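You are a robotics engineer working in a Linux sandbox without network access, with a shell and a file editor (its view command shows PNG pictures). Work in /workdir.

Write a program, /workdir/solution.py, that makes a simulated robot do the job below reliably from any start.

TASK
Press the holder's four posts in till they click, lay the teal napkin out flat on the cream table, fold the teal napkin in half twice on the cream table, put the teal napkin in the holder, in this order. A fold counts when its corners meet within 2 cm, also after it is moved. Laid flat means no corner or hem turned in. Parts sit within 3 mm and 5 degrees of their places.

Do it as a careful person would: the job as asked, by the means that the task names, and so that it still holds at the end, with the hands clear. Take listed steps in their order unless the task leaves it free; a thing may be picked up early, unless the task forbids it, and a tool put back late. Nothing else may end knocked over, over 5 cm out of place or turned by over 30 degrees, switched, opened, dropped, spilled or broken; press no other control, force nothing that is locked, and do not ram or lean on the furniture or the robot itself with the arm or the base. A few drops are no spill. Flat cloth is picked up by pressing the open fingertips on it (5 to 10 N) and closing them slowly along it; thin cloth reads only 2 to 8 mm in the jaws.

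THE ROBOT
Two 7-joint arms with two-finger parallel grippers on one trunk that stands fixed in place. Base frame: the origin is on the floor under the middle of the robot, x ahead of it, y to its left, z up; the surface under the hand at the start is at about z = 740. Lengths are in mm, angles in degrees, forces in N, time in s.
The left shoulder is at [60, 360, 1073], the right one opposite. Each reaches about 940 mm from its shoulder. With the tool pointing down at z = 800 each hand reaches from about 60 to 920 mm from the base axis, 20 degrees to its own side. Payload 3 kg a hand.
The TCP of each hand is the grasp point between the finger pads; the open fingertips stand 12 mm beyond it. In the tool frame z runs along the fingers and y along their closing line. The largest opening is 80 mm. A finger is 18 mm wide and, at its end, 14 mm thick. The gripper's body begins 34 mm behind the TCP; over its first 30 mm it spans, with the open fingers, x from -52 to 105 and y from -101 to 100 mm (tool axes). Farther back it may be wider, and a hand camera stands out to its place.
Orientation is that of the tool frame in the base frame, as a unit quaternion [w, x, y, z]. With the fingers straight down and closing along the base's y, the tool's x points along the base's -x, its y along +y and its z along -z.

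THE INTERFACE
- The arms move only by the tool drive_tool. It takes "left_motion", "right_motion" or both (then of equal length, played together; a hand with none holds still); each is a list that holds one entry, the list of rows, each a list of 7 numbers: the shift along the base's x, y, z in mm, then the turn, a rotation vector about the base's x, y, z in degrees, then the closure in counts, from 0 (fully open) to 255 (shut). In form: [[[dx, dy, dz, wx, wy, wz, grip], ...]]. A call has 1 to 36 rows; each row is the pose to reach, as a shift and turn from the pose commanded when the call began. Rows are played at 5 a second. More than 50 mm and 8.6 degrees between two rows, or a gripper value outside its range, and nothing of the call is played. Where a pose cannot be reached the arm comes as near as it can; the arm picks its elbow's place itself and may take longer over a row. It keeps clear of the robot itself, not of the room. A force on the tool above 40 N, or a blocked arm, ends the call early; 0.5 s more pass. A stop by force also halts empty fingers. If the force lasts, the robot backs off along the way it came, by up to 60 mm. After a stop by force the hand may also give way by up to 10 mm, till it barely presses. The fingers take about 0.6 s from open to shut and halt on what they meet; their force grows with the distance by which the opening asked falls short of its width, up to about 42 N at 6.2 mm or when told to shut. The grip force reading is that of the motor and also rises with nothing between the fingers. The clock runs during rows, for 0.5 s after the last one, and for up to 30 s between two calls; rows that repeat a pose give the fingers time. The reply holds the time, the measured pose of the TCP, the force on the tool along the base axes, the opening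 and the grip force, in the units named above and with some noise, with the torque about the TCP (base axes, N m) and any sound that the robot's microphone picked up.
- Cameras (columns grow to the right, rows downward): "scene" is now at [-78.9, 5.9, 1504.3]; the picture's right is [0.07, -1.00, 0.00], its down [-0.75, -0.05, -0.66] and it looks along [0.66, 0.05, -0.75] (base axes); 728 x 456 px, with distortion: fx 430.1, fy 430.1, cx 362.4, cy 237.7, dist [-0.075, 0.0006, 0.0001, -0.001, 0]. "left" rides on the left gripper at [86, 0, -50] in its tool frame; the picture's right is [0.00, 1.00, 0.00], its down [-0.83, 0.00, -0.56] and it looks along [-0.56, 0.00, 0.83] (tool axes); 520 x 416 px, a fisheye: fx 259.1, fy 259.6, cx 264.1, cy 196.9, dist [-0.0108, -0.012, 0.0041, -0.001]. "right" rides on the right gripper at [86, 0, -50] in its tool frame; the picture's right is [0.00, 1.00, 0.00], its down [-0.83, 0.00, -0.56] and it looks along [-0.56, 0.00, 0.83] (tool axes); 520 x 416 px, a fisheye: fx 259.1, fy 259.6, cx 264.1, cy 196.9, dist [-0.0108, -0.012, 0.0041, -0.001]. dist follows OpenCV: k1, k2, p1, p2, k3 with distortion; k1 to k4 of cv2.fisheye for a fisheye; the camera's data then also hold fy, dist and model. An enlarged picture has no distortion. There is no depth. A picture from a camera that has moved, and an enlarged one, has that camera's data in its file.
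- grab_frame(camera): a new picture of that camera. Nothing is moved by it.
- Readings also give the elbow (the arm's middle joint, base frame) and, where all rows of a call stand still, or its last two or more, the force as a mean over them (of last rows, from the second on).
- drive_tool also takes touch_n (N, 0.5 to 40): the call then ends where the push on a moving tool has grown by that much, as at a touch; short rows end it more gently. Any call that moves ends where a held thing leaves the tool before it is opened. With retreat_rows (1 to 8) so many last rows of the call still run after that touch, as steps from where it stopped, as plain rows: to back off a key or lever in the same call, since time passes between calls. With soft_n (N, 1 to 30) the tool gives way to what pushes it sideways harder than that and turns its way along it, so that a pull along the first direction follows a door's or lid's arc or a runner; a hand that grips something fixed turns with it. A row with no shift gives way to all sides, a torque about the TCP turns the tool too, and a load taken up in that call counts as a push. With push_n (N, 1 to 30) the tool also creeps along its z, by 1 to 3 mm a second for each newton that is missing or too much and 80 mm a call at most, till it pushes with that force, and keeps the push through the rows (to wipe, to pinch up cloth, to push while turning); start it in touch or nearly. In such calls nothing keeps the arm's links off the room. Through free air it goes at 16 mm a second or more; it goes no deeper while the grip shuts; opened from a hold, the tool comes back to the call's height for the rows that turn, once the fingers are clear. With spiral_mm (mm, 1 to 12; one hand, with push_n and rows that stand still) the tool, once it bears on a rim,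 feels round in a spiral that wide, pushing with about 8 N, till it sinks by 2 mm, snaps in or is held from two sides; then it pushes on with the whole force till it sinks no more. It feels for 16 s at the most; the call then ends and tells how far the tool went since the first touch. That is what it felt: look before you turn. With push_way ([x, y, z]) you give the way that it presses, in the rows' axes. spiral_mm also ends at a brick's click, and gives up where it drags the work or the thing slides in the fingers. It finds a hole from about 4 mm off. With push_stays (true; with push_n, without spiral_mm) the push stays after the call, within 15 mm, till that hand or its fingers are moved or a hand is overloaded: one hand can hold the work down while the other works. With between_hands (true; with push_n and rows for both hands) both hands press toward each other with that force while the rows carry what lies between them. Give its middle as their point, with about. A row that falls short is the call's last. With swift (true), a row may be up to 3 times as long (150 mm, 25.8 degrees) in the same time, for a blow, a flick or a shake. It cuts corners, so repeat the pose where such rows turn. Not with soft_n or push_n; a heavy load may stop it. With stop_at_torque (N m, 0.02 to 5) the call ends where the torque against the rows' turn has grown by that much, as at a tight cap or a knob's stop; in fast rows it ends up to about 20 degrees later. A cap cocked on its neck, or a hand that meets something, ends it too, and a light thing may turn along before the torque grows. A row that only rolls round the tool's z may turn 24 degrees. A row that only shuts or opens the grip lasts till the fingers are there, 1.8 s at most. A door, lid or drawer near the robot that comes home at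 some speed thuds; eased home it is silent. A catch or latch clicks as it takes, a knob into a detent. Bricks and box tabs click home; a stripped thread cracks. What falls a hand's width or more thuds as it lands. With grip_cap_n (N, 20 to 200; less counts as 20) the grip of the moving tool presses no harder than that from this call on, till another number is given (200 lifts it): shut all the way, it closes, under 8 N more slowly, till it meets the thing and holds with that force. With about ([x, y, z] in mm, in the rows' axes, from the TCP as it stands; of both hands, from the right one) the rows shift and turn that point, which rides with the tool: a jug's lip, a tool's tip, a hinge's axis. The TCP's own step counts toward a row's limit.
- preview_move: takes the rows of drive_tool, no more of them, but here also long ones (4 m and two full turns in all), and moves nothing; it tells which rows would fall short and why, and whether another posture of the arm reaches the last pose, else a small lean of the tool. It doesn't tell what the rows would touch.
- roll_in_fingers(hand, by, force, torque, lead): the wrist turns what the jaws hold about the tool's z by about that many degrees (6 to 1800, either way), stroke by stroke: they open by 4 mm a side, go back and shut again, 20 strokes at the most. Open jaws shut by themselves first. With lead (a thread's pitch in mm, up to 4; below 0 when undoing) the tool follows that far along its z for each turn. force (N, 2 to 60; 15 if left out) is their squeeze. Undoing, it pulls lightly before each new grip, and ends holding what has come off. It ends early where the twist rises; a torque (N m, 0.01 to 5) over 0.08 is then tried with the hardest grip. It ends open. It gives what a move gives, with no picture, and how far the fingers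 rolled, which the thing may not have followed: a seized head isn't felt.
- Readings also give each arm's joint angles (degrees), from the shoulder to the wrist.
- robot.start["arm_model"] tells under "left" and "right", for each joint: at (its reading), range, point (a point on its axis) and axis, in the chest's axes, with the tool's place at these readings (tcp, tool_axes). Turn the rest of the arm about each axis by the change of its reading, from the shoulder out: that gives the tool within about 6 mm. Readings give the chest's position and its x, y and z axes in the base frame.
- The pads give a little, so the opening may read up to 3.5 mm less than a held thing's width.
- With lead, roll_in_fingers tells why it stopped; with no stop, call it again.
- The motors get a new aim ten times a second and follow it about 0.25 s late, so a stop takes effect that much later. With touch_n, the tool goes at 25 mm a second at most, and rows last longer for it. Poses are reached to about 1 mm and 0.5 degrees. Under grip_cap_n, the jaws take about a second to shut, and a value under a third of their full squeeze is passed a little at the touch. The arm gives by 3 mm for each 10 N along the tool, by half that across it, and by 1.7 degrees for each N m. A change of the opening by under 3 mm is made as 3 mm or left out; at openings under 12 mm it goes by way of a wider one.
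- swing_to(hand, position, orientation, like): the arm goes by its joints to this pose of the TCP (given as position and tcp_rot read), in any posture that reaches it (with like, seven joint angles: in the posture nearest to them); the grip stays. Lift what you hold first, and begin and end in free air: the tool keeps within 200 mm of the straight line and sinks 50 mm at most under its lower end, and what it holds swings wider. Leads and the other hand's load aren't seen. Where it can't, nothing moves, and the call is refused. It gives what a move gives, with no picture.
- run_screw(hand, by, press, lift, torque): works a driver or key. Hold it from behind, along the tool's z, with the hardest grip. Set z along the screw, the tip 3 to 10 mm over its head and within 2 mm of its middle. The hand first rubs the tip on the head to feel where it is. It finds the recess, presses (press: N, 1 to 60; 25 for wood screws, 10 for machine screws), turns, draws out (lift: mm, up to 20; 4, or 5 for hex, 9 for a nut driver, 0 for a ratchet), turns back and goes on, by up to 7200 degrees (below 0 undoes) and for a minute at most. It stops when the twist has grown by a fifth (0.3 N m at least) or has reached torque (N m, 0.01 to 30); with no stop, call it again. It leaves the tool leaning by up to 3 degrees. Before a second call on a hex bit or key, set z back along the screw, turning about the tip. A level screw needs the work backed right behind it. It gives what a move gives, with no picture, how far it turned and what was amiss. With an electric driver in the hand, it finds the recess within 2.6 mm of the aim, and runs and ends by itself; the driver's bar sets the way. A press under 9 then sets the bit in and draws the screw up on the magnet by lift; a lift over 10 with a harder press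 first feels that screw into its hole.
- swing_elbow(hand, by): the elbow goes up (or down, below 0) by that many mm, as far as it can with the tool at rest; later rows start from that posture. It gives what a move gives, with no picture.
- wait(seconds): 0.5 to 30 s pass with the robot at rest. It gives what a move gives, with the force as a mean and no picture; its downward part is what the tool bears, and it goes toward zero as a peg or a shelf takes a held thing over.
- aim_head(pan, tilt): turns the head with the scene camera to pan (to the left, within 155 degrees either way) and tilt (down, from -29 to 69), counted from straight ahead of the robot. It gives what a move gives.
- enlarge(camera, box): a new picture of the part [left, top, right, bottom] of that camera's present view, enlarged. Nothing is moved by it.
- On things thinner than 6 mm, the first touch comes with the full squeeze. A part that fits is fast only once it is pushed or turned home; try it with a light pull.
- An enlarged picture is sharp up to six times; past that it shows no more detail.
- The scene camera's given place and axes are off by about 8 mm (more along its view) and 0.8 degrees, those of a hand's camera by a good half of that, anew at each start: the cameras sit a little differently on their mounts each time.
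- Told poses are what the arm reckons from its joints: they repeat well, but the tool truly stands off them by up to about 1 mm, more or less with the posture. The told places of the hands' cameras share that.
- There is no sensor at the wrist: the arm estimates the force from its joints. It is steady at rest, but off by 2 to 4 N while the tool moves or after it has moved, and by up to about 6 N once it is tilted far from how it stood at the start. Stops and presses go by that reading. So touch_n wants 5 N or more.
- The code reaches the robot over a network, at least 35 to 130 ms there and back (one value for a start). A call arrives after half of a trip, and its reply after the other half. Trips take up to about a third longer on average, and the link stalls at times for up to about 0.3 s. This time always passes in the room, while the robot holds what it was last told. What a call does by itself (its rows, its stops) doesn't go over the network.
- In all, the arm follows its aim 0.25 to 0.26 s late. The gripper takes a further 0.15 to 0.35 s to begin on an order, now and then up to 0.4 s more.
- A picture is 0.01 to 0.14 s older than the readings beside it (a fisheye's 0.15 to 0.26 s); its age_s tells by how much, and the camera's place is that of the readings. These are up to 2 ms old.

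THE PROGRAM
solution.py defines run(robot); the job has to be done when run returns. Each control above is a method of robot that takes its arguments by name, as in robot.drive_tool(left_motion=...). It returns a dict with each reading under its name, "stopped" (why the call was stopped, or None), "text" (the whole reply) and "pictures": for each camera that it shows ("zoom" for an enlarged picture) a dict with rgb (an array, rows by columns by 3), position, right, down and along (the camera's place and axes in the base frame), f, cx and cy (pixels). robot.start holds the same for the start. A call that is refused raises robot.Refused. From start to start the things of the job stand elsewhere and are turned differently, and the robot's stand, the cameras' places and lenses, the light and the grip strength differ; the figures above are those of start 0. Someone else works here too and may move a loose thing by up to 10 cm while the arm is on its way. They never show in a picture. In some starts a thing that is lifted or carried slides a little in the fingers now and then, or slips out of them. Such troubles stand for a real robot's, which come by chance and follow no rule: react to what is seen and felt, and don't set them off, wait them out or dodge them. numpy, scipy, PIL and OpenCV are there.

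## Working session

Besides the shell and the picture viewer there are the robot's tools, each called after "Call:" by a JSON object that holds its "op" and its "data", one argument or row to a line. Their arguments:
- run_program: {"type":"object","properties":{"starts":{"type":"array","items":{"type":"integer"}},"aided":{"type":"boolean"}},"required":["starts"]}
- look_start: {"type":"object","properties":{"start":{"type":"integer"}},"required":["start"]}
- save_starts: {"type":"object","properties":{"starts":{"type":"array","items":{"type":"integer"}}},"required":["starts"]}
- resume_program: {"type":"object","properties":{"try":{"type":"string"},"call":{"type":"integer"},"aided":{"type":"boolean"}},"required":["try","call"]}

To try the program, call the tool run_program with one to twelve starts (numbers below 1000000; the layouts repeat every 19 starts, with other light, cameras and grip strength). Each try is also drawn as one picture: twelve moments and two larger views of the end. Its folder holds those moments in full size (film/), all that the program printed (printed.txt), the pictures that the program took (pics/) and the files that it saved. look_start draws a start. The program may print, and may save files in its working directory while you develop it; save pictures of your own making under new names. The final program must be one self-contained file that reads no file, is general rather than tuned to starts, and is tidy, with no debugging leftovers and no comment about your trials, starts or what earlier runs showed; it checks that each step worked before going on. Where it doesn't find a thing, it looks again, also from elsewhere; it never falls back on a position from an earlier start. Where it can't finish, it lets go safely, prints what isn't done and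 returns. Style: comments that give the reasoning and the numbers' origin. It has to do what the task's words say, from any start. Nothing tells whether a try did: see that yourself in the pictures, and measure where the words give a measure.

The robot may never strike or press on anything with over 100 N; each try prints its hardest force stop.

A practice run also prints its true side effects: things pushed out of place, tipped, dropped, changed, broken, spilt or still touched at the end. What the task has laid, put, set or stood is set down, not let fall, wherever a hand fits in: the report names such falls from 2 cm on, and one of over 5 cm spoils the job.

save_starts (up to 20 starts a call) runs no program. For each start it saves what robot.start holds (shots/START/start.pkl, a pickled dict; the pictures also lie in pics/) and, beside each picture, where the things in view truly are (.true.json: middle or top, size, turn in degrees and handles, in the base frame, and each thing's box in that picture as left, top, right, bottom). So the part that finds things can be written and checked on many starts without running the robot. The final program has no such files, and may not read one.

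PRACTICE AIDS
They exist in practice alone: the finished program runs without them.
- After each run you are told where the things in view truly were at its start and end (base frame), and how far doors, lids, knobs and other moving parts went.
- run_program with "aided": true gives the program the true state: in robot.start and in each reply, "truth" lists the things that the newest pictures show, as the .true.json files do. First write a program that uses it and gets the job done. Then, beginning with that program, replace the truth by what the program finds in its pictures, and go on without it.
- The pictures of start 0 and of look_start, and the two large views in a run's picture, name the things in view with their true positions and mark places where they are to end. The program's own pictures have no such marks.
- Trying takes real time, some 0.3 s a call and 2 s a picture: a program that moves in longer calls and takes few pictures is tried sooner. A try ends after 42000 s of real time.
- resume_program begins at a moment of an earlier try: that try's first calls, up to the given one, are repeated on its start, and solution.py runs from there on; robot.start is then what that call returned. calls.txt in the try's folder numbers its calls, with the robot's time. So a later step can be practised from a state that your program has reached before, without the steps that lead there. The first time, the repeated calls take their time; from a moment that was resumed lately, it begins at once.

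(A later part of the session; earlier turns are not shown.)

Call:
{"op": "run_program", "data": {
  "starts": [0,1,2,3,4,5,6,7,8,10,11,13],
  "aided": true
}}

```text
start 0: the program ran to its end; ended at 782 s after 473 calls; force stops 6, the hardest at 42 N; side effects: none; picture: runs/043_start0/film.png
truly, at the start (base frame, mm): napkin holder middle [604.0, -82.0, 749.0], turned -96.0 degrees; beech post middle [518.0, 465.0, 778.0], turned -97.0 degrees; beech post middle [568.0, 459.0, 778.0], turned -97.0 degrees; beech post middle [617.0, 452.0, 778.0], turned -97.0 degrees; beech post middle [667.0, 446.0, 778.0], turned -97.0 degrees; teal napkin middle [692.0, 213.0, 761.0], its own corners [[635.0, 243.0, 756.0], [653.0, 93.0, 747.0], [706.0, 264.0, 787.0], [718.0, 358.0, 741.0]], 20% lying open; cream table top [720.0, 70.0, 740.0], turned -90.0 degrees; holder top [604.0, -82.0, 758.0], turned -96.0 degrees; drilled block middle [592.0, 456.0, 749.0], turned -97.0 degrees
truly, at the end (base frame, mm): napkin holder middle [603.0, -82.0, 749.0], turned -96.0 degrees; beech post middle [597.0, -232.0, 747.0], turned -90.0 degrees; beech post middle [725.0, -94.0, 779.0], turned 123.0 degrees; beech post middle [482.0, -69.0, 779.0], turned -142.0 degrees; beech post middle [616.0, 39.0, 779.0], turned -120.0 degrees; teal napkin middle [692.0, 213.0, 761.0], its own corners [[635.0, 243.0, 756.0], [653.0, 93.0, 747.0], [706.0, 264.0, 787.0], [718.0, 358.0, 741.0]], 20% lying open; cream table top [720.0, 70.0, 740.0], turned -90.0 degrees; holder top [603.0, -82.0, 758.0], turned -96.0 degrees; drink can ring pull middle [653.0, -573.0, 1024.0], turned to -0.0 degrees (shut 0.0, open 100.0); drink can middle [648.0, -570.0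, 968.0], turned -120.0 degrees
truly, parts that move: drink can ring pull turns from 0 (shut) to 100 (open) degrees: -0 at the start, -0 to -0 on the way, -0 at the end
trouble a post would not go in

start 1: the program ran to its end; ended at 553 s after 374 calls; force stops 0; side effects: nh napkin on the floor; picture: runs/043_start1/film.png
truly, at the start (base frame, mm): napkin holder middle [653.0, -169.0, 749.0], turned 137.0 degrees; beech post middle [431.0, 416.0, 778.0], turned -102.0 degrees; beech post middle [480.0, 405.0, 778.0], turned -102.0 degrees; beech post middle [529.0, 394.0, 778.0], turned -102.0 degrees; beech post middle [578.0, 384.0, 778.0], turned -102.0 degrees; teal napkin middle [605.0, 169.0, 763.0], its own corners [[535.0, 127.0, 744.0], [669.0, 75.0, 741.0], [593.0, 183.0, 806.0], [507.0, 269.0, 741.0]], 19% lying open; cream table top [670.0, 20.0, 740.0], turned -90.0 degrees; holder top [653.0, -169.0, 758.0], turned 137.0 degrees; drilled block middle [505.0, 400.0, 749.0], turned -102.0 degrees
truly, at the end (base frame, mm): napkin holder middle [648.0, -167.0, 749.0], turned 136.0 degrees; beech post middle [564.0, -255.0, 779.0], turned 102.0 degrees; beech post middle [732.0, -79.0, 779.0], turned 111.0 degrees; beech post middle [736.0, -251.0, 779.0], turned 111.0 degrees; beech post middle [560.0, -83.0, 779.0], turned -132.0 degrees; teal napkin middle [289.0, 191.0, 15.0], its own corners [[235.0, 205.0, 33.0], [162.0, 110.0, 1.0], [266.0, 219.0, 37.0], [176.0, 237.0, 7.0]], 28% lying open; cream table top [670.0, 20.0, 740.0], turned -90.0 degrees; holder top [648.0, -167.0, 758.0], turned 136.0 degrees; drink can ring pull middle [603.0, -623.0, 1024.0], turned to -0.0 degrees (shut 0.0, open 100.0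); drink can middle [598.0, -620.0, 968.0], turned -120.0 degrees
truly, parts that move: drink can ring pull turns from 0 (shut) to 100 (open) degrees: -0 at the start, -0 to -0 on the way, -0 at the end
trouble the napkin is not to be seen

start 2: the program ran to its end; ended at 959 s after 514 calls; force stops 4, the hardest at 49 N; side effects: none; picture: runs/043_start2/film.png
truly, at the start (base frame, mm): napkin holder middle [452.0, -187.0, 749.0], turned 17.0 degrees; beech post middle [478.0, 430.0, 778.0], turned -78.0 degrees; beech post middle [527.0, 440.0, 778.0], turned -78.0 degrees; beech post middle [576.0, 450.0, 778.0], turned -78.0 degrees; beech post middle [625.0, 460.0, 778.0], turned -78.0 degrees; teal napkin middle [498.0, 251.0, 762.0], its own corners [[417.0, 235.0, 749.0], [541.0, 153.0, 741.0], [486.0, 258.0, 794.0], [416.0, 355.0, 741.0]], 19% lying open; cream table top [570.0, 70.0, 740.0], turned -90.0 degrees; holder top [452.0, -187.0, 758.0], turned 17.0 degrees; drilled block middle [552.0, 445.0, 749.0], turned -78.0 degrees
truly, at the end (base frame, mm): napkin holder middle [457.0, -185.0, 749.0], turned 15.0 degrees; beech post middle [488.0, -304.0, 779.0], turned 92.0 degrees; beech post middle [427.0, -67.0, 779.0], turned -145.0 degrees; beech post middle [339.0, -216.0, 779.0], turned -146.0 degrees; beech post middle [575.0, -155.0, 779.0], turned -128.0 degrees; teal napkin middle [573.0, 122.0, 742.0], its own corners [[745.0, -70.0, 743.0], [400.0, -46.0, 751.0], [392.0, 302.0, 741.0], [727.0, 264.0, 741.0]], 92% lying open; cream table top [570.0, 70.0, 740.0], turned -90.0 degrees; holder top [457.0, -185.0, 758.0], turned 15.0 degrees; drink can ring pull middle [503.0, -573.0, 1024.0],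 turned to -0.0 degrees (shut 0.0, open 100.0); drink can middle [498.0, -570.0, 968.0], turned -120.0 degrees
truly, parts that move: drink can ring pull turns from 0 (shut) to 100 (open) degrees: -0 at the start, -0 to -0 on the way, -0 at the end
trouble not flat

start 3: the program ran to its end; ended at 930 s after 545 calls; force stops 15, the hardest at 72 N; side effects: none; picture: runs/043_start3/film.png
truly, at the start (base frame, mm): napkin holder middle [489.0, -148.0, 749.0], turned 110.0 degrees; beech post middle [389.0, 413.0, 778.0], turned -105.0 degrees; beech post middle [438.0, 400.0, 778.0], turned -105.0 degrees; beech post middle [486.0, 388.0, 778.0], turned -105.0 degrees; beech post middle [534.0, 375.0, 778.0], turned -105.0 degrees; teal napkin middle [570.0, 209.0, 763.0], its own corners [[502.0, 184.0, 741.0], [620.0, 110.0, 742.0], [523.0, 212.0, 777.0], [482.0, 321.0, 741.0]], 18% lying open; cream table top [620.0, 70.0, 740.0], turned -90.0 degrees; holder top [489.0, -148.0, 758.0], turned 110.0 degrees; drilled block middle [462.0, 394.0, 749.0], turned -105.0 degrees
truly, at the end (base frame, mm): napkin holder middle [493.0, -147.0, 749.0], turned 107.0 degrees; beech post middle [530.0, -263.0, 779.0], turned 102.0 degrees; beech post middle [456.0, -30.0, 779.0], turned -139.0 degrees; beech post middle [377.0, -183.0, 779.0], turned -153.0 degrees; beech post middle [609.0, -110.0, 779.0], turned -133.0 degrees; teal napkin middle [570.0, 135.0, 743.0], its own corners [[401.0, -34.0, 741.0], [392.0, 285.0, 741.0], [747.0, 326.0, 741.0], [719.0, -12.0, 741.0]], 87% lying open; cream table top [620.0, 70.0, 740.0], turned -90.0 degrees; holder top [493.0, -147.0, 758.0], turned 107.0 degrees; drink can ring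 pull middle [553.0, -573.0, 1024.0], turned to -0.0 degrees (shut 0.0, open 100.0); drink can middle [548.0, -570.0, 968.0], turned -120.0 degrees
truly, parts that move: drink can ring pull turns from 0 (shut) to 100 (open) degrees: -0 at the start, -0 to -0 on the way, -0 at the end
trouble not flat

start 4: the program ran to its end; ended at 866 s after 564 calls; force stops 0; side effects: none; picture: runs/043_start4/film.png
truly, at the start (base frame, mm): napkin holder middle [570.0, -197.0, 749.0], turned -166.0 degrees; beech post middle [466.0, 343.0, 778.0], turned -87.0 degrees; beech post middle [516.0, 346.0, 778.0], turned -87.0 degrees; beech post middle [566.0, 348.0, 778.0], turned -87.0 degrees; beech post middle [615.0, 351.0, 778.0], turned -87.0 degrees; teal napkin middle [587.0, 187.0, 760.0], its own corners [[524.0, 158.0, 748.0], [614.0, 77.0, 743.0], [570.0, 203.0, 796.0], [542.0, 314.0, 743.0]], 19% lying open; cream table top [670.0, 20.0, 740.0], turned -90.0 degrees; holder top [570.0, -197.0, 758.0], turned -166.0 degrees; drilled block middle [541.0, 347.0, 749.0], turned -87.0 degrees
truly, at the end (base frame, mm): napkin holder middle [570.0, -194.0, 749.0], turned -168.0 degrees; beech post middle [689.0, -168.0, 779.0], turned 117.0 degrees; beech post middle [595.0, -313.0, 779.0], turned 105.0 degrees; beech post middle [544.0, -74.0, 779.0], turned -134.0 degrees; beech post middle [451.0, -219.0, 779.0], turned -147.0 degrees; teal napkin middle [347.0, 150.0, 747.0], its own corners [[421.0, 223.0, 742.0], [418.0, 232.0, 741.0], [320.0, 148.0, 742.0], [323.0, 207.0, 756.0]], 18% lying open; cream table top [670.0, 20.0, 740.0], turned -90.0 degrees; holder top [570.0, -194.0, 758.0], turned -168.0 degrees; drink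 can ring pull middle [603.0, -623.0, 1024.0], turned to -0.0 degrees (shut 0.0, open 100.0); drink can middle [598.0, -620.0, 968.0], turned -120.0 degrees
truly, parts that move: drink can ring pull turns from 0 (shut) to 100 (open) degrees: -0 at the start, -0 to -0 on the way, -0 at the end

start 5: the program ran to its end; ended at 1010 s after 652 calls; force stops 0; side effects: none; picture: runs/043_start5/film.png
truly, at the start (base frame, mm): napkin holder middle [602.0, -277.0, 749.0], turned 7.0 degrees; beech post middle [330.0, 329.0, 778.0], turned -54.0 degrees; beech post middle [370.0, 358.0, 778.0], turned -54.0 degrees; beech post middle [411.0, 387.0, 778.0], turned -54.0 degrees; beech post middle [452.0, 417.0, 778.0], turned -54.0 degrees; teal napkin middle [506.0, 133.0, 764.0], its own corners [[424.0, 162.0, 741.0], [468.0, 17.0, 742.0], [467.0, 158.0, 798.0], [529.0, 254.0, 741.0]], 18% lying open; cream table top [620.0, 20.0, 740.0], turned -90.0 degrees; holder top [602.0, -277.0, 758.0], turned 7.0 degrees; drilled block middle [391.0, 373.0, 749.0], turned -54.0 degrees
truly, at the end (base frame, mm): napkin holder middle [598.0, -279.0, 749.0], turned 4.0 degrees; beech post middle [476.0, -287.0, 779.0], turned 118.0 degrees; beech post middle [720.0, -271.0, 779.0], turned 116.0 degrees; beech post middle [606.0, -401.0, 779.0], turned 33.0 degrees; beech post middle [590.0, -157.0, 779.0], turned 126.0 degrees; teal napkin middle [576.0, 73.0, 741.0], its own corners [[761.0, 264.0, 741.0], [764.0, -108.0, 741.0], [394.0, -112.0, 741.0], [401.0, 234.0, 741.0]], 99% lying open; cream table top [620.0, 20.0, 740.0], turned -90.0 degrees; holder top [598.0, -279.0, 758.0], turned 4.0 degrees; drink can ring pull middle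 [553.0, -623.0, 1024.0], turned to -0.0 degrees (shut 0.0, open 100.0); drink can middle [548.0, -620.0, 968.0], turned -120.0 degrees
truly, parts that move: drink can ring pull turns from 0 (shut) to 100 (open) degrees: -0 at the start, -0 to -0 on the way, -0 at the end
trouble not flat

start 6: the program ran to its end; ended at 889 s after 539 calls; force stops 0; side effects: none; picture: runs/043_start6/film.png
truly, at the start (base frame, mm): napkin holder middle [557.0, -118.0, 749.0], turned -16.0 degrees; beech post middle [491.0, 439.0, 778.0], turned -82.0 degrees; beech post middle [540.0, 446.0, 778.0], turned -82.0 degrees; beech post middle [590.0, 453.0, 778.0], turned -82.0 degrees; beech post middle [639.0, 460.0, 778.0], turned -82.0 degrees; teal napkin middle [541.0, 256.0, 763.0], its own corners [[476.0, 239.0, 741.0], [591.0, 160.0, 742.0], [516.0, 258.0, 796.0], [446.0, 345.0, 741.0]], 18% lying open; cream table top [670.0, 70.0, 740.0], turned -90.0 degrees; holder top [557.0, -118.0, 758.0], turned -16.0 degrees; drilled block middle [565.0, 449.0, 749.0], turned -82.0 degrees
truly, at the end (base frame, mm): napkin holder middle [553.0, -119.0, 749.0], turned -15.0 degrees; beech post middle [671.0, -151.0, 779.0], turned 144.0 degrees; beech post middle [435.0, -87.0, 779.0], turned -137.0 degrees; beech post middle [585.0, -2.0, 779.0], turned -115.0 degrees; beech post middle [521.0, -237.0, 779.0], turned -132.0 degrees; teal napkin middle [572.0, 119.0, 751.0], its own corners [[453.0, 106.0, 751.0], [438.0, 95.0, 741.0], [649.0, 238.0, 741.0], [486.0, 116.0, 740.0]], 26% lying open; cream table top [670.0, 70.0, 740.0], turned -90.0 degrees; holder top [553.0, -119.0, 758.0], turned -15.0 degrees; drink can ring pull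 middle [603.0, -573.0, 1024.0], turned to -0.0 degrees (shut 0.0, open 100.0); drink can middle [598.0, -570.0, 968.0], turned -120.0 degrees
truly, parts that move: drink can ring pull turns from 0 (shut) to 100 (open) degrees: -0 at the start, -0 to -0 on the way, -0 at the end

start 7: the program ran to its end; ended at 1150 s after 735 calls; force stops 0; side effects: none; picture: runs/043_start7/film.png
truly, at the start (base frame, mm): napkin holder middle [490.0, -12.0, 749.0], turned 87.0 degrees; beech post middle [468.0, 519.0, 778.0], turned -102.0 degrees; beech post middle [517.0, 509.0, 778.0], turned -102.0 degrees; beech post middle [566.0, 498.0, 778.0], turned -102.0 degrees; beech post middle [614.0, 488.0, 778.0], turned -102.0 degrees; teal napkin middle [484.0, 291.0, 764.0], its own corners [[411.0, 277.0, 741.0], [541.0, 198.0, 746.0], [450.0, 296.0, 812.0], [418.0, 423.0, 741.0]], 18% lying open; cream table top [570.0, 120.0, 740.0], turned -90.0 degrees; holder top [490.0, -12.0, 758.0], turned 87.0 degrees; drilled block middle [541.0, 504.0, 749.0], turned -102.0 degrees
truly, at the end (base frame, mm): napkin holder middle [491.0, -12.0, 749.0], turned 86.0 degrees; beech post middle [369.0, -4.0, 779.0], turned -93.0 degrees; beech post middle [499.0, 110.0, 779.0], turned -69.0 degrees; beech post middle [484.0, -133.0, 779.0], turned -128.0 degrees; beech post middle [613.0, -19.0, 779.0], turned -91.0 degrees; teal napkin middle [445.0, 211.0, 749.0], its own corners [[412.0, 309.0, 741.0], [363.0, 248.0, 751.0], [414.0, 246.0, 741.0], [393.0, 284.0, 741.0]], 19% lying open; cream table top [570.0, 120.0, 740.0], turned -90.0 degrees; holder top [491.0, -12.0, 758.0], turned 86.0 degrees; drink can ring pull middle [503.0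, -523.0, 1024.0], turned to -0.0 degrees (shut 0.0, open 100.0); drink can middle [498.0, -520.0, 968.0], turned -120.0 degrees
truly, parts that move: drink can ring pull turns from 0 (shut) to 100 (open) degrees: -0 at the start, -0 to -0 on the way, -0 at the end

start 8: the program crashed; ended at 6 s after 6 calls; force stops 0; side effects: none; picture: runs/043_start8/film.png
truly, at the start (base frame, mm): napkin holder middle [662.0, -166.0, 749.0], turned -159.0 degrees; beech post middle [471.0, 411.0, 778.0], turned -111.0 degrees; beech post middle [518.0, 393.0, 778.0], turned -111.0 degrees; beech post middle [564.0, 375.0, 778.0], turned -111.0 degrees; beech post middle [611.0, 357.0, 778.0], turned -111.0 degrees; teal napkin middle [540.0, 145.0, 761.0], its own corners [[470.0, 153.0, 741.0], [574.0, 43.0, 742.0], [544.0, 207.0, 798.0], [519.0, 263.0, 742.0]], 16% lying open; cream table top [670.0, 20.0, 740.0], turned -90.0 degrees; holder top [662.0, -166.0, 758.0], turned -159.0 degrees; drilled block middle [541.0, 384.0, 749.0], turned -111.0 degrees
truly, at the end (base frame, mm): napkin holder middle [662.0, -166.0, 749.0], turned -159.0 degrees; beech post middle [471.0, 411.0, 778.0], turned -111.0 degrees; beech post middle [518.0, 393.0, 778.0], turned -111.0 degrees; beech post middle [564.0, 375.0, 778.0], turned -111.0 degrees; beech post middle [611.0, 357.0, 778.0], turned -111.0 degrees; teal napkin middle [540.0, 145.0, 761.0], its own corners [[470.0, 153.0, 741.0], [574.0, 43.0, 742.0], [544.0, 207.0, 798.0], [519.0, 263.0, 742.0]], 16% lying open; cream table top [670.0, 20.0, 740.0], turned -90.0 degrees; holder top [662.0, -166.0, 758.0], turned -159.0 degrees; drink can ring pull middle [603.0, -623.0, 1024.0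], turned to -0.0 degrees (shut 0.0, open 100.0); drink can middle [598.0, -620.0, 968.0], turned -120.0 degrees
truly, parts that move: drink can ring pull turns from 0 (shut) to 100 (open) degrees: -0 at the start, -0 to -0 on the way, -0 at the end
Traceback (most recent call last):
  File "solution.py", line 2036, in run
    if not (room.survey() or room.survey()): raise Trouble('holes')
            ~~~~~~~~~~~^^
  File "solution.py", line 782, in survey
    self.travel(hand, Pose(at(spot, z), angle_of(away) + turn * SIDE[hand], away * min(short / 8, 15)), rest=1)
    ~~~~~~~~~~~^^^^^^^^^^^^^^^^^^^^^^^^^^^^^^^^^^^^^^^^^^^^^^^^^^^^^^^^^^^^^^^^^^^^^^^^^^^^^^^^^^^^^^^^^^^^^^^^
  File "solution.py", line 701, in travel
    reply = self.rig.follow({hand: way}, **options)
  File "solution.py", line 314, in follow
    return self.play(rows, **options)
           ~~~~~~~~~^^^^^^^^^^^^^^^^^
  File "solution.py", line 289, in play
    reply = self.note(self.robot.drive_tool(**motions, **options))
                      ~~~~~~~~~~~~~~~~~~~~~^^^^^^^^^^^^^^^^^^^^^^
Refused: -1 is not a number from 0 to 255

start 10: the program ran to its end; ended at 1157 s after 667 calls; force stops 0; side effects: none; picture: runs/043_start10/film.png
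truly, at the start (base frame, mm): napkin holder middle [660.0, -147.0, 749.0], turned -4.0 degrees; beech post middle [491.0, 335.0, 778.0], turned -82.0 degrees; beech post middle [541.0, 342.0, 778.0], turned -82.0 degrees; beech post middle [590.0, 350.0, 778.0], turned -82.0 degrees; beech post middle [640.0, 357.0, 778.0], turned -82.0 degrees; teal napkin middle [615.0, 203.0, 764.0], its own corners [[531.0, 192.0, 741.0], [639.0, 83.0, 742.0], [626.0, 292.0, 747.0], [586.0, 328.0, 741.0]], 18% lying open; cream table top [670.0, 20.0, 740.0], turned -90.0 degrees; holder top [660.0, -147.0, 758.0], turned -4.0 degrees; drilled block middle [565.0, 346.0, 749.0], turned -82.0 degrees
truly, at the end (base frame, mm): napkin holder middle [658.0, -146.0, 749.0], turned -3.0 degrees; beech post middle [651.0, -268.0, 779.0], turned 111.0 degrees; beech post middle [780.0, -153.0, 779.0], turned 118.0 degrees; beech post middle [536.0, -139.0, 779.0], turned -133.0 degrees; beech post middle [665.0, -24.0, 779.0], turned -121.0 degrees; teal napkin middle [676.0, -144.0, 762.0], its own corners [[571.0, -109.0, 768.0], [597.0, -82.0, 761.0], [591.0, -26.0, 759.0], [619.0, -41.0, 759.0]], 29% lying open; cream table top [670.0, 20.0, 740.0], turned -90.0 degrees; holder top [658.0, -146.0, 758.0], turned -3.0 degrees; drink can ring pull middle [603.0, -623.0, 1024.0], turned to -0.0 degrees (shut 0.0, open 100.0); drink can middle [598.0, -620.0, 968.0], turned -120.0 degrees
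truly, parts that move: drink can ring pull turns from 0 (shut) to 100 (open) degrees: -0 at the start, -0 to -0 on the way, -0 at the end

start 11: the program ran to its end; ended at 686 s after 393 calls; force stops 0; side effects: none; picture: runs/043_start11/film.png
truly, at the start (base frame, mm): napkin holder middle [669.0, -214.0, 749.0], turned -94.0 degrees; beech post middle [608.0, 372.0, 778.0], turned -101.0 degrees; beech post middle [657.0, 362.0, 778.0], turned -101.0 degrees; beech post middle [706.0, 352.0, 778.0], turned -101.0 degrees; beech post middle [755.0, 342.0, 778.0], turned -101.0 degrees; teal napkin middle [649.0, 181.0, 763.0], its own corners [[565.0, 176.0, 741.0], [666.0, 65.0, 741.0], [644.0, 150.0, 794.0], [603.0, 307.0, 741.0]], 20% lying open; cream table top [770.0, 20.0, 740.0], turned -90.0 degrees; holder top [669.0, -214.0, 758.0], turned -94.0 degrees; drilled block middle [682.0, 357.0, 749.0], turned -101.0 degrees
truly, at the end (base frame, mm): napkin holder middle [669.0, -213.0, 749.0], turned -94.0 degrees; beech post middle [608.0, 372.0, 778.0], turned -101.0 degrees; beech post middle [657.0, 362.0, 778.0], turned -101.0 degrees; beech post middle [584.0, -123.0, 765.0], turned -178.0 degrees; beech post middle [679.0, -91.0, 779.0], turned -125.0 degrees; teal napkin middle [649.0, 181.0, 763.0], its own corners [[565.0, 176.0, 741.0], [666.0, 65.0, 741.0], [644.0, 150.0, 794.0], [603.0, 307.0, 741.0]], 20% lying open; cream table top [770.0, 20.0, 740.0], turned -90.0 degrees; holder top [669.0, -213.0, 758.0], turned -94.0 degrees
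truly, parts that move: drink can ring pull turns from 0 (shut) to 100 (open) degrees: -0 at the start, -0 to -0 on the way, -0 at the end
trouble a post would not go in

start 13: the program ran to its end; ended at 229 s after 153 calls; force stops 0; side effects: none; picture: runs/043_start13/film.png
truly, at the start (base frame, mm): napkin holder middle [694.0, -195.0, 749.0], turned -16.0 degrees; beech post middle [600.0, 321.0, 778.0], turned -79.0 degrees; beech post middle [650.0, 330.0, 779.0], turned -79.0 degrees; beech post middle [699.0, 339.0, 778.0], turned -79.0 degrees; beech post middle [748.0, 349.0, 778.0], turned -79.0 degrees; teal napkin middle [655.0, 217.0, 766.0], its own corners [[589.0, 203.0, 741.0], [706.0, 115.0, 753.0], [639.0, 191.0, 812.0], [574.0, 306.0, 779.0]], 16% lying open; cream table top [770.0, 20.0, 740.0], turned -90.0 degrees; holder top [694.0, -195.0, 758.0], turned -16.0 degrees; drilled block middle [674.0, 335.0, 749.0], turned -79.0 degrees
truly, at the end (base frame, mm): napkin holder middle [694.0, -195.0, 749.0], turned -16.0 degrees; beech post middle [525.0, 272.0, 778.0], turned -75.0 degrees; beech post middle [569.0, 288.0, 779.0], turned -151.0 degrees; beech post middle [811.0, -228.0, 779.0], turned 112.0 degrees; beech post middle [576.0, -161.0, 779.0], turned -123.0 degrees; teal napkin middle [654.0, 219.0, 762.0], its own corners [[589.0, 202.0, 741.0], [711.0, 120.0, 752.0], [629.0, 214.0, 787.0], [575.0, 285.0, 789.0]], 18% lying open; cream table top [770.0, 20.0, 740.0], turned -90.0 degrees; holder top [694.0, -195.0, 758.0], turned -16.0 degrees
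truly, parts that move: drink can ring pull turns from 0 (shut) to 100 (open) degrees: -0 at the start, -0 to -0 on the way, -0 at the end
trouble a post is missing
```

```bash
cd /workdir; cat > /tmp/mv.sh <<'E'
#!/bin/bash
# one line per flatten move
for d in "$@"; do echo "== $d $(grep -h '^posts done\|^lane' runs/$d/log.txt | tr '\n' ' ')"; awk '/^ move/{printf "%s%s ", substr($2,1,1),($3>0?"+":"-"); if ($0 !~ /right/ || $0 !~ /left/) printf "1 "} /^SEE s0/{for(i=1;i<=NF;i++){if($i=="open")o=$(i+1); if($i=="C")c=$(i+1)}; printf "%s(%s) ",o,c} /blocked/{printf "B! "} /force on the tool/{printf "F! "} /left the tool/{printf "L! "} /hover failed/{printf "H! "} /^FLAT/{printf "FLAT"; exit}' <(sed -n '/^lane/,$p' runs/$d/log.txt); echo; done
E
chmod +x /tmp/mv.sh; /tmp/mv.sh 043_start{1,2,3,4,5,6,7,10}; for s in 4 6 7 10; do echo "== $s"; sed -n '/^FLAT/,$p' runs/043_start$s/log.txt | grep -v "ELBOW\|shift\| line \|border -\| edge \|slid\| grip " | sed 's/ lean \[[^]]*\]//g; s/np.float64//g; s/ off .* F / F /; s/  */ /g; s/\.0\b//g' | grep -v "^ pinch" | cut -c1-150 | head -24; done
```

```text
== 043_start1 posts done 417.0 lane 81 near 327 between -199 363 
0.19(0) t- F! 0.3(1) t+ 1 B! B! B! B! 
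== 043_start2 posts done 248.9 lane 132 near 227 between -148 407 
0.19(0) t+ L! 0.34(1) t+ 1 0.35(0) t- L! F! 0.41(0) t+ L! 0.5(1) t- F! 0.75(2) t+ F! 0.94(3) h- F! 0.93(2) t+ F! 0.93(2) h- F! 0.95(3) h- F! F! F! F! L! 0.28(0) t- F! 0.87(1) t+ F! 0.93(3) h- F! 
== 043_start3 posts done 263.3 lane 123 near 275 between -148 348 
0.18(0) t- F! 0.49(0) t+ F! 0.89(2) h- F! 0.95(2) t+ L! F! 0.9(2) h- F! 0.93(2) t+ F! 0.93(2) h- F! 0.95(2) t+ F! 0.89(3) h- F! 0.98(3) h- F! 0.97(3) h- F! F! F! F! F! F! F! 0.97(3) h- F! F! F! F! F! F! 0.97(3) h- F! F! F! F! F! 
== 043_start4 posts done 327.0 lane 86 near 323 between -194 323 
0.19(0) t+ F! 0.45(2) t- F! 0.92(2) h+ F! 0.96(4) h- F! 0.98(4) FLAT
== 043_start5 posts done 481.9 lane 74 near 275 between -196 299 
0.18(0) t- 0.4(1) t+ F! 0.76(2) h- F! 0.95(3) h+ F! 0.97(4) h- F! 0.98(3) h+ F! 0.98(4) h- F! 0.98(3) h+ F! 0.99(3) h- F! 0.99(3) h+ F! 0.99(3) h- F! 0.98(3) h+ F! 0.99(3) h- F! 
== 043_start6 posts done 257.8 lane 134 near 327 between -146 416 
0.18(0) t- F! 0.45(1) t+ F! 0.65(3) t- F! 0.82(3) h+ F! 0.91(1) t- F! 0.95(3) h+ F! 0.95(2) h- F! 0.99(4) FLAT
== 043_start7 posts done 478.3 lane 186 near 227 between -94 463 
0.18(0) t- F! 0.45(1) t+ F! 0.92(1) t- F! 0.95(3) h+ F! 0.95(2) h- F! 0.97(3) h+ F! 0.97(3) h- F! 0.99(4) FLAT
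== 043_start10 posts done 362.4 lane 84 near 331 between -196 314 
0.18(0) t- 0.48(1) t+ 0.47(1) t- F! 0.49(0) t+ 0.46(0) t- F! 0.92(4) h+ F! 0.95(2) h- F! 0.97(2) t+ F! 0.96(3) h- F! 0.97(4) FLAT
== 4
FLAT after 4
 stretched [array([ 1.2, -2.5, 4.9]), array([-3.8, 3. , 5.5])] | open 0.96 top 753 hems 372 372 370 373 diag 504 546 z [741 753 741 746]
SEE stretched [581. 80. 1.] 368 366 fill 0.913 area 123 C 4 | open 0.95 top 751 hems 370 368 359 362 diag 499 532 z [741 742 741 742] t 569
 centring ([(-1.7), (-0.5)], 'border ok') (('left', 'right'),)
 hang [2.2, 1.9] | open 0.12 top 959 hems 34 371 7 371 diag 378 364 z [789 756 794 793]
SEE s1 [584. 68. 39.] 370 198 fill 0.886 area 65 C 3 | open 0.49 top 767 hems 23 373 7 374 diag 381 367 z [741 741 748 747] t 607
 crease 34 9 5 0 rim 0
 hang [2.4, 1.9] | open 0.1 top 966 hems 36 370 25 369 diag 378 362 z [790 755 783 805]
SEE s1b [580. 69. 39.] 371 201 fill 0.914 area 68 C 1 | open 0.51 top 768 hems 33 373 15 376 diag 382 368 z [742 741 748 744] t 644
 centring ([(-6.1), (-7.9)], 'border ok') (('left', 'right'),)
 hang [2.6, 2.6] | open 0.06 top 974 hems 21 12 20 12 diag 26 22 z [789 773 775 788]
SEE s2 [593. 156. 3.] 200 190 fill 0.927 area 35 C 2 | open 0.27 top 768 hems 19 5 21 9 diag 15 26 z [745 742 741 740] t 681
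 crease 34 9 5 0 rim 0
 crease 44 7 22 7 rim 0
 stop: stopped in row 1 (left hand): the arm was blocked (forearm on something outside); the commanded pose is now th {'left': <[636.1 233. 768.2] yaw
 short {'left': <[636.1 233. 768.2] yaw -87>, 'right': <[641.4 90.6 766.7] yaw 93>} []
 hang [2.2, 2.1] | open 0.24 top 772 hems 20 6 20 9 diag 16 26 z [745 742 741 740]
 stop: stopped in row 14 (left hand): the arm was blocked (forearm on something outside); the commanded pose is now t {'left': <[417.6 235.5 890.6] ya
 short {'left': <[417.6 235.5 890.6] yaw -89>, 'right': <[420.6 92.7 891.2] yaw 92>} []
SEE s2h [429. 151. 89.] 198 147 fill 0.803 area 23 C 0 | open 0.18 top 779 hems 13 25 40 47 diag 37 46 z [742 741 741 741] t 732
 crease 38 1 17 5 rim 0
 hang [2.2, 2.9] | open 0.12 top 963 hems 12 132 96 175 diag 124 178 z [742 741 831 904]
 stop: stopped in row 1 (left hand): the arm was blocked (forearm on something outside); the commanded pose is now th {'left': <[348.1 233.6 961. ] ya
 short {'left': <[348.1 233.6 961. ] yaw -86>, 'right': <[349.7 96.9 962.9] yaw 93>} []
== 6
FLAT after 7
SEE waited [574. 133. 0.] 369 360 fill 0.966 area 128 C 4 | open 0.99 top 751 hems 369 360 365 369 diag 518 517 z [741 741 741 747] t 639
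 centring ([(0.5), (1)], 'border ok') (('left', 'right'),)
 hang [2.1, 2.1] | open 0.12 top 960 hems 14 361 5 364 diag 369 356 z [787 776 777 779]
SEE s1 [567. 118. 40.] 371 188 fill 0.922 area 64 C 4 | open 0.5 top 765 hems 19 373 10 373 diag 383 363 z [749 743 741 741] t 676
 crease 34 9 5 0 rim 6
 hang [2.1, 2.1] | open 0.09 top 964 hems 4 364 4 362 diag 362 364 z [779 782 777 776]
SEE s1b [577. 113. 39.] 368 187 fill 0.927 area 64 C 4 | open 0.5 top 762 hems 9 371 6 375 diag 378 368 z [745 744 745 741] t 709
 centring ([(2.1), (0.5)], 'border ok') (('right',), ('left',))
 stop: stopped in row 16 (left hand): the arm was blocked (forearm on something outside); the commanded pose is now t {'left': <[430.3 204.9 953.7] ya
 short {'left': <[430.3 204.9 953.7] yaw -70>, 'right': <[478.4 76.9 954.7] yaw 111>} []
 hang [3, 2.4] | open 0.06 top 971 hems 17 25 7 16 diag 19 26 z [787 803 788 783]
 stop: stopped in row 2 (left hand): the arm was blocked (forearm on something outside); the commanded pose is now th {'left': <[426.8 205. 952.1] yaw
 short {'left': <[426.8 205. 952.1] yaw -71>, 'right': <[472.6 76.6 952. ] yaw 110>} []
SEE s2 [457. 134. -75.] 180 154 fill 0.89 area 25 C 2 | open 0.18 top 779 hems 23 59 37 15 diag 41 38 z [741 741 741 740] t 759
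 crease 34 9 5 0 rim 0
 stop: stopped in row 8 (left hand): the arm was blocked; the commanded pose is now the measured one {'left': <[465.2 204.9 919.8] yaw -76>, 'right': 
 short {'left': <[465.2 204.9 919.8] yaw -76>, 'right': <[502.3 84.6 913.9] yaw 104>} []
 hang [1.8, 3.9] | open 0.08 top 922 hems 46 45 47 60 diag 66 71 z [741 757 741 740]
 stop: stopped in row 3 (left hand): the arm was blocked (forearm on something outside); the commanded pose is now th {'left': <[451.4 207. 921.5] yaw
 short {'left': <[451.4 207. 921.5] yaw -77>, 'right': <[483.6 86.2 916.2] yaw 103>} []
SEE s2h [466. 137. -83.] 176 161 fill 0.766 area 22 C 0 | open 0.18 top 785 hems 50 92 55 62 diag 75 105 z [740 741 741 741] t 792
 crease 38 1 17 5 rim 0
 hang [2.4, 3.9] | open 0.11 top 965 hems 12 230 225 52 diag 230 41 z [744 741 947 741]
== 7
FLAT after 7
 stretched [array([-2.4, -1.9, 6.8]), array([1.4, 2.1, 4.4])] | open 0.97 top 748 hems 355 353 371 370 diag 506 519 z [743 741 741 748]
SEE stretched [581. 188. 87.] 376 360 fill 0.913 area 123 C 4 | open 0.94 top 751 hems 347 343 365 369 diag 501 506 z [743 741 741 743] t 825
 centring ([(-2.5), (-17)], 'BORDER WRONG') (('left', 'right'),)
 hang [11.2, 2.2] | open 0.1 top 963 hems 42 348 15 366 diag 356 359 z [771 807 787 776]
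 hang 359 | open 0.08 top 964 hems 42 346 18 367 diag 355 360 z [771 808 787 775]
SEE s1 [579. 163. 42.] 377 187 fill 0.934 area 66 C 4 | open 0.52 top 757 hems 40 355 17 374 diag 363 367 z [741 742 748 742] t 869
 crease 34 9 5 0 rim 0
 hang [2, 1.8] | open 0.09 top 961 hems 56 322 27 348 diag 345 328 z [760 803 789 762]
 hang 335 | open 0.06 top 962 hems 53 323 27 352 diag 350 329 z [761 804 789 762]
SEE s1b [578. 167. 40.] 369 196 fill 0.958 area 69 C 2 | open 0.54 top 754 hems 47 353 28 371 diag 368 359 z [741 742 746 745] t 908
 centring ([(-6), (-3.5)], 'border ok') (('right',), ('left',))
 hang [2.5, 3.1] | open 0.06 top 981 hems 47 29 23 48 diag 41 52 z [806 821 795 775]
 hang 170 | open 0.06 top 980 hems 46 23 30 42 diag 41 52 z [805 821 799 775]
SEE s2 [593. 166. -1.] 214 202 fill 0.887 area 38 C 2 | open 0.29 top 760 hems 48 14 33 39 diag 43 46 z [741 744 741 742] t 960
 crease 34 9 5 0 rim 0
 stop: stopped in row 7 (right hand): the held thing left the tool; the commanded pose is now the measured one {'left': <[667.3 239.9 759.2] yaw -91>,
 crease 44 7 22 7 rim 0
 stop: stopped in row 19 (left hand): the arm was blocked (forearm on something outside); the commanded pose is now t {'left': <[456.1 236.4 958.8] ya
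 short {'left': <[456.1 236.4 958.8] yaw -90>, 'right': <[451. 90.8 959.3] yaw 90>} []
 hang [2, 9.4] | open 0.08 top 962 hems 51 82 42 60 diag 94 71 z [800 824 753 755]
 stop: stopped in row 4 (left hand): the arm was blocked (forearm on something outside); the commanded pose is now th {'left': <[453. 237.5 958.2] yaw
 taut 146 150 [0.3 0.9] [-0.4 0.7]
 hang 150 | open 0.06 top 962 hems 53 77 43 61 diag 94 70 z [800 821 751 753]
== 10
FLAT after 9
 stretched [array([-2.2, -2.6, 4.5]), array([1.5, 0.4, 4.3])] | open 0.97 top 750 hems 372 373 350 353 diag 507 516 z [741 747 741 741]
SEE stretched [577. 87. -3.] 371 360 fill 0.931 area 124 C 4 | open 0.95 top 749 hems 362 362 349 351 diag 503 504 z [741 741 741 741] t 829
 centring ([(11.4), (1.8)], 'border ok') (('left', 'right'),)
 hang [2, 2] | open 0.11 top 960 hems 24 372 28 355 diag 381 345 z [795 773 791 788]
SEE s1 [578. 65. 40.] 372 189 fill 0.9 area 63 C 3 | open 0.5 top 755 hems 32 375 29 358 diag 386 347 z [747 741 741 745] t 869
 crease 34 9 5 0 rim 6
 crease 44 7 22 7 rim 6
 hang [2, 1.2] | open 0.13 top 964 hems 42 370 36 360 diag 395 335 z [793 761 798 802]
SEE s1b [579. 66. 37.] 382 188 fill 0.904 area 65 C 4 | open 0.51 top 757 hems 37 374 41 358 diag 398 333 z [748 741 741 746] t 920
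 centring ([(15.4), (4.6)], 'border ok') (('right',), ('left',))
 hang [3, 2.5] | open 0.06 top 975 hems 49 13 29 70 diag 51 36 z [773 806 806 832]
SEE s2 [598. 157. -3.] 210 198 fill 0.853 area 36 C 3 | open 0.28 top 760 hems 47 15 29 73 diag 60 40 z [747 741 741 741] t 972
 crease 34 9 5 0 rim 0
 hang [3, 2.5] | open 0.06 top 966 hems 51 27 29 65 diag 68 19 z [767 794 782 804]
SEE s2h [588. 160. 89.] 212 202 fill 0.829 area 36 C 3 | open 0.28 top 759 hems 48 18 29 63 diag 61 19 z [746 742 741 741] t 1008
 crease 38 1 17 5 rim 0
 hang [3.2, 3] | open 0.06 top 968 hems 43 40 31 68 diag 65 28 z [768 797 776 804]
SEE s2r [596. 157. -88.] 218 203 fill 0.844 area 37 C 2 | open 0.28 top 766 hems 43 31 35 69 diag 65 26 z [746 744 742 742] t 1047
 holder [ 663. -331.9 0.4] 0.77 [53 64 5 67]
 post [ 659.3 -210.1] score [0.77, 0.81]
 holder [ 612.3 -137.7 8.4] 0.76 [62 63 67 67]
 post [ 628.1 -258.9] score [0.75, 0.8]
 holder [ 589.1 -136.6 1.5] 0.75 [61 64 67 67]
```

```bash
cd /workdir && for s in 4 6 7 1; do echo "== $s"; grep -n "ELBOW\|blocked" runs/043_start$s/log.txt | grep -B3 -m1 blocked | sed 's/ lean \[[^]]*\]//g; s/  */ /g; s/; the comm.*//' | cut -c1-170; done; echo; sed -n '/^lane/,$p' runs/043_start1/log.txt | grep -v "ELBOW\|shift" | sed 's/ lean \[[^]]*\]//g; s/  */ /g; s/; the comm.*{/ {/' | cut -c1-170 | head -24
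```

```text
== 4
147: ELBOW [325.9, 428.1, 1249.9] <[636.1 233. 768.2] yaw -87> [-24.5, 44.8, 36.1, 113.7, -45.5, 36.5, -44.7]
148: stop: stopped in row 1 (left hand): the arm was blocked (forearm on something outside)
== 6
154: ELBOW [123.1, 494.2, 1364.1] <[430.3 204.9 953.7] yaw -70> [-95.1, 30.2, 115.5, 151.6, -38.0, 49.3, -19.5]
155: stop: stopped in row 16 (left hand): the arm was blocked (forearm on something outside)
== 7
208: ELBOW [139.1, 545.8, 1328.9] <[456.1 236.4 958.8] yaw -90> [-90.0, 40.2, 106.5, 147.6, -47.9, 57.0, -37.1]
209: stop: stopped in row 19 (left hand): the arm was blocked (forearm on something outside)
== 1
89: ELBOW [-132.2, 420.1, 1330.0] <[ 363.7 254.5 1176. ] yaw -143> [17.4, -52.7, -0.1, 150.6, 3.8, 69.5, -127.2]
90: stop: stopped in row 17 (left hand): the arm was blocked

lane 81 near 327 between -199 363
layout 1
SEE s0 [612. 187. -73.] 238 144 fill 0.74 area 25 C 0 | open 0.19 top 807 hems 144 147 138 145 diag 102 253 z [744 741 806 741] t 446
 move tips -1 {'left': array([600, 274]), 'right': array([618, 93])}
 pinch <[587.2 268.5 752. ] yaw -23> <[597.1 102.1 752. ] yaw 121> off [0.3 0.1 2.9] [1. 0.6 4.1] F [5. 7.] w [2.3, 2.6] t 467.6
 stop: stopped in row 8 (left hand): the force on the tool changed by as much as was asked {'left': <[ 874.6 175.3 1107.2] yaw -27>, 'right': <[ 874.7 -15.1 1107.2] yaw 1
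 taut 166 185 [-1.4 2.6] [0.7 0.1]
 hang 185 [2.3, 2.6] | open 0.13 top 1140 hems 197 185 83 215 diag 237 237 z [ 866 1052 1065 995]
SEE s0 [482. 69. -87.] 239 230 fill 0.66 area 36 C 1 | open 0.3 top 779 hems 147 187 114 188 diag 224 231 z [759 747 753 741] t 492
 move tips 1 {'left': array([570, 90])}
 pinch <[567.5 88.6 752. ] yaw -112> off [0.8 0. 2.9] F [8.5] w [4.0] t 505.4
 stop: stopped in row 17 (left hand): the arm was blocked {'left': <[ 363.7 254.5 1176. ] yaw -143>}
 short {'left': <[ 363.7 254.5 1176. ] yaw -143>} []
 hang 0 [3.6] | open 0.12 top 1178 hems 238 117 138 64 diag 193 183 z [1076 863 928 1014]
 stop: stopped in row 3 (left hand): the arm was blocked (forearm on something outside) {'left': <[ 358.5 258.3 1175.7] yaw -151>}
 short {'left': <[ 358.5 258.3 1175.7] yaw -151>} []
 stop: stopped in row 6 (left hand): the arm was blocked (forearm on something outside) {'left': <[ 359.2 260.1 1114.3] yaw -151>}
 stop: stopped in row 3 (left hand): the arm was blocked (forearm on something outside) {'left': <[ 360.3 261.9 1130.6] yaw -150>}
 holder [ 654. -343.4 -3.9] 0.79 [48 63 0 66]
 slide: holder [ 654. -343.4 -3.9] goal [ 649.5 -165.7 -43.7] [([653.0, -344.0, 749.0], 0, 176.0)] t 527.6
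 post [ 533. -335.] score [0.74, 0.79]
 grip right <[ 533. -335. 792.] yaw 23> w 13.9 t 539.6
 slid <[ 533.3 -335.2 792. ] yaw 23> <[562. -82.1 792. ] yaw -17> [-0.6 -0.5 -0.4] [0.26, 0.06, -0.11]
 holder [ 648.6 -165.1 -43.5] 0.77 [57 63 61 67]
```

```bash
cd /workdir && python - <<'E'
import cv2,numpy as np,glob
fs=[sorted(glob.glob(f'runs/043_start{s}/film/*'))[k] for s,k in ((4,9),(4,10),(6,9),(6,10),(1,9),(1,10))]
print(fs)
ims=[cv2.resize(cv2.imread(f),(480,300)) for f in fs]
cv2.imwrite('v/a.png',np.vstack([np.hstack(ims[:3]),np.hstack(ims[3:])]))
E
python - <<'E'
import pickle,numpy as np
s=pickle.load(open('/workdir/shots/0/start.pkl','rb'))
for h in ('left','right'):
    a=s['arm_model'][h]; print(h,[ (j['range']) for j in a['joints']] if 'joints' in a else a)
E
```

```text
['runs/043_start4/film/09_765s.png', 'runs/043_start4/film/10_824s.png', 'runs/043_start6/film/09_792s.png', 'runs/043_start6/film/10_850s.png', 'runs/043_start1/film/09_518s.png', 'runs/043_start1/film/10_526s.png']
left {'at': [-5.38, -28.71, 3.57, 158.27, 2.25, 50.47, -3.71], 'range': [[-164.0, 164.0], [-99.0, 99.0], [-164.0, 164.0], [6.0, 174.0], [-164.0, 164.0], [-33.0, 179.0], [-209.0, 119.0]], 'point': [[60.0, 360.0, 0.0], [60.0, 360.0, 0.0], [-91.1, 345.8, 277.2], [-18.8, 347.4, 316.7], [329.2, 366.5, 135.5], [329.2, 366.5, 135.5], [416.9, 372.1, 28.4]], 'axis': [[0.0, 0.0, -1.0], [-0.0938, 0.9956, 0.0], [0.4783, 0.0451, -0.8771], [-0.0392, 0.9988, 0.0299], [-0.7691, -0.0493, 0.6373], [-0.0643, 0.9979, -0.0004], [0.001, 0.0004, 1.0]], 'slides': [False, False, False, False, False, False, False], 'tcp': [416.8, 372.1, -71.6], 'tool_axes': [[-1.0, 0.0005, 0.001], [0.0005, 1.0, -0.0004], [-0.001, -0.0004, -1.0]]}
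right {'at': [23.24, 29.64, 3.73, 80.28, -1.95, 70.14, 27.2], 'range': [[-164.0, 164.0], [-99.0, 99.0], [-164.0, 164.0], [6.0, 174.0], [-164.0, 164.0], [-33.0, 179.0], [-209.0, 119.0]], 'point': [[60.0, -360.0, 0.0], [60.0, -360.0, 0.0], [203.6, -298.3, 274.6], [267.2, -265.2, 233.9], [614.8, -90.0, 181.0], [614.8, -90.0, 181.0], [693.1, -49.9, 74.0]], 'axis': [[0.0, 0.0, 1.0], [-0.3946, 0.9188, 0.0], [0.4545, 0.1952, 0.8691], [-0.4458, 0.8946, 0.0322], [0.8368, 0.4293, -0.3398], [-0.4564, 0.8898, 0.0002], [-0.0001, 0.0001, -1.0]], 'slides': [False, False, False, False, False, False, False], 'tcp': [693.1, -49.9, -26.0], 'tool_axes': [[-1.0, 0.0008, 0.0001], [0.0008, 1.0, 0.0001], [-0.0001, 0.0001, -1.0]]}
```

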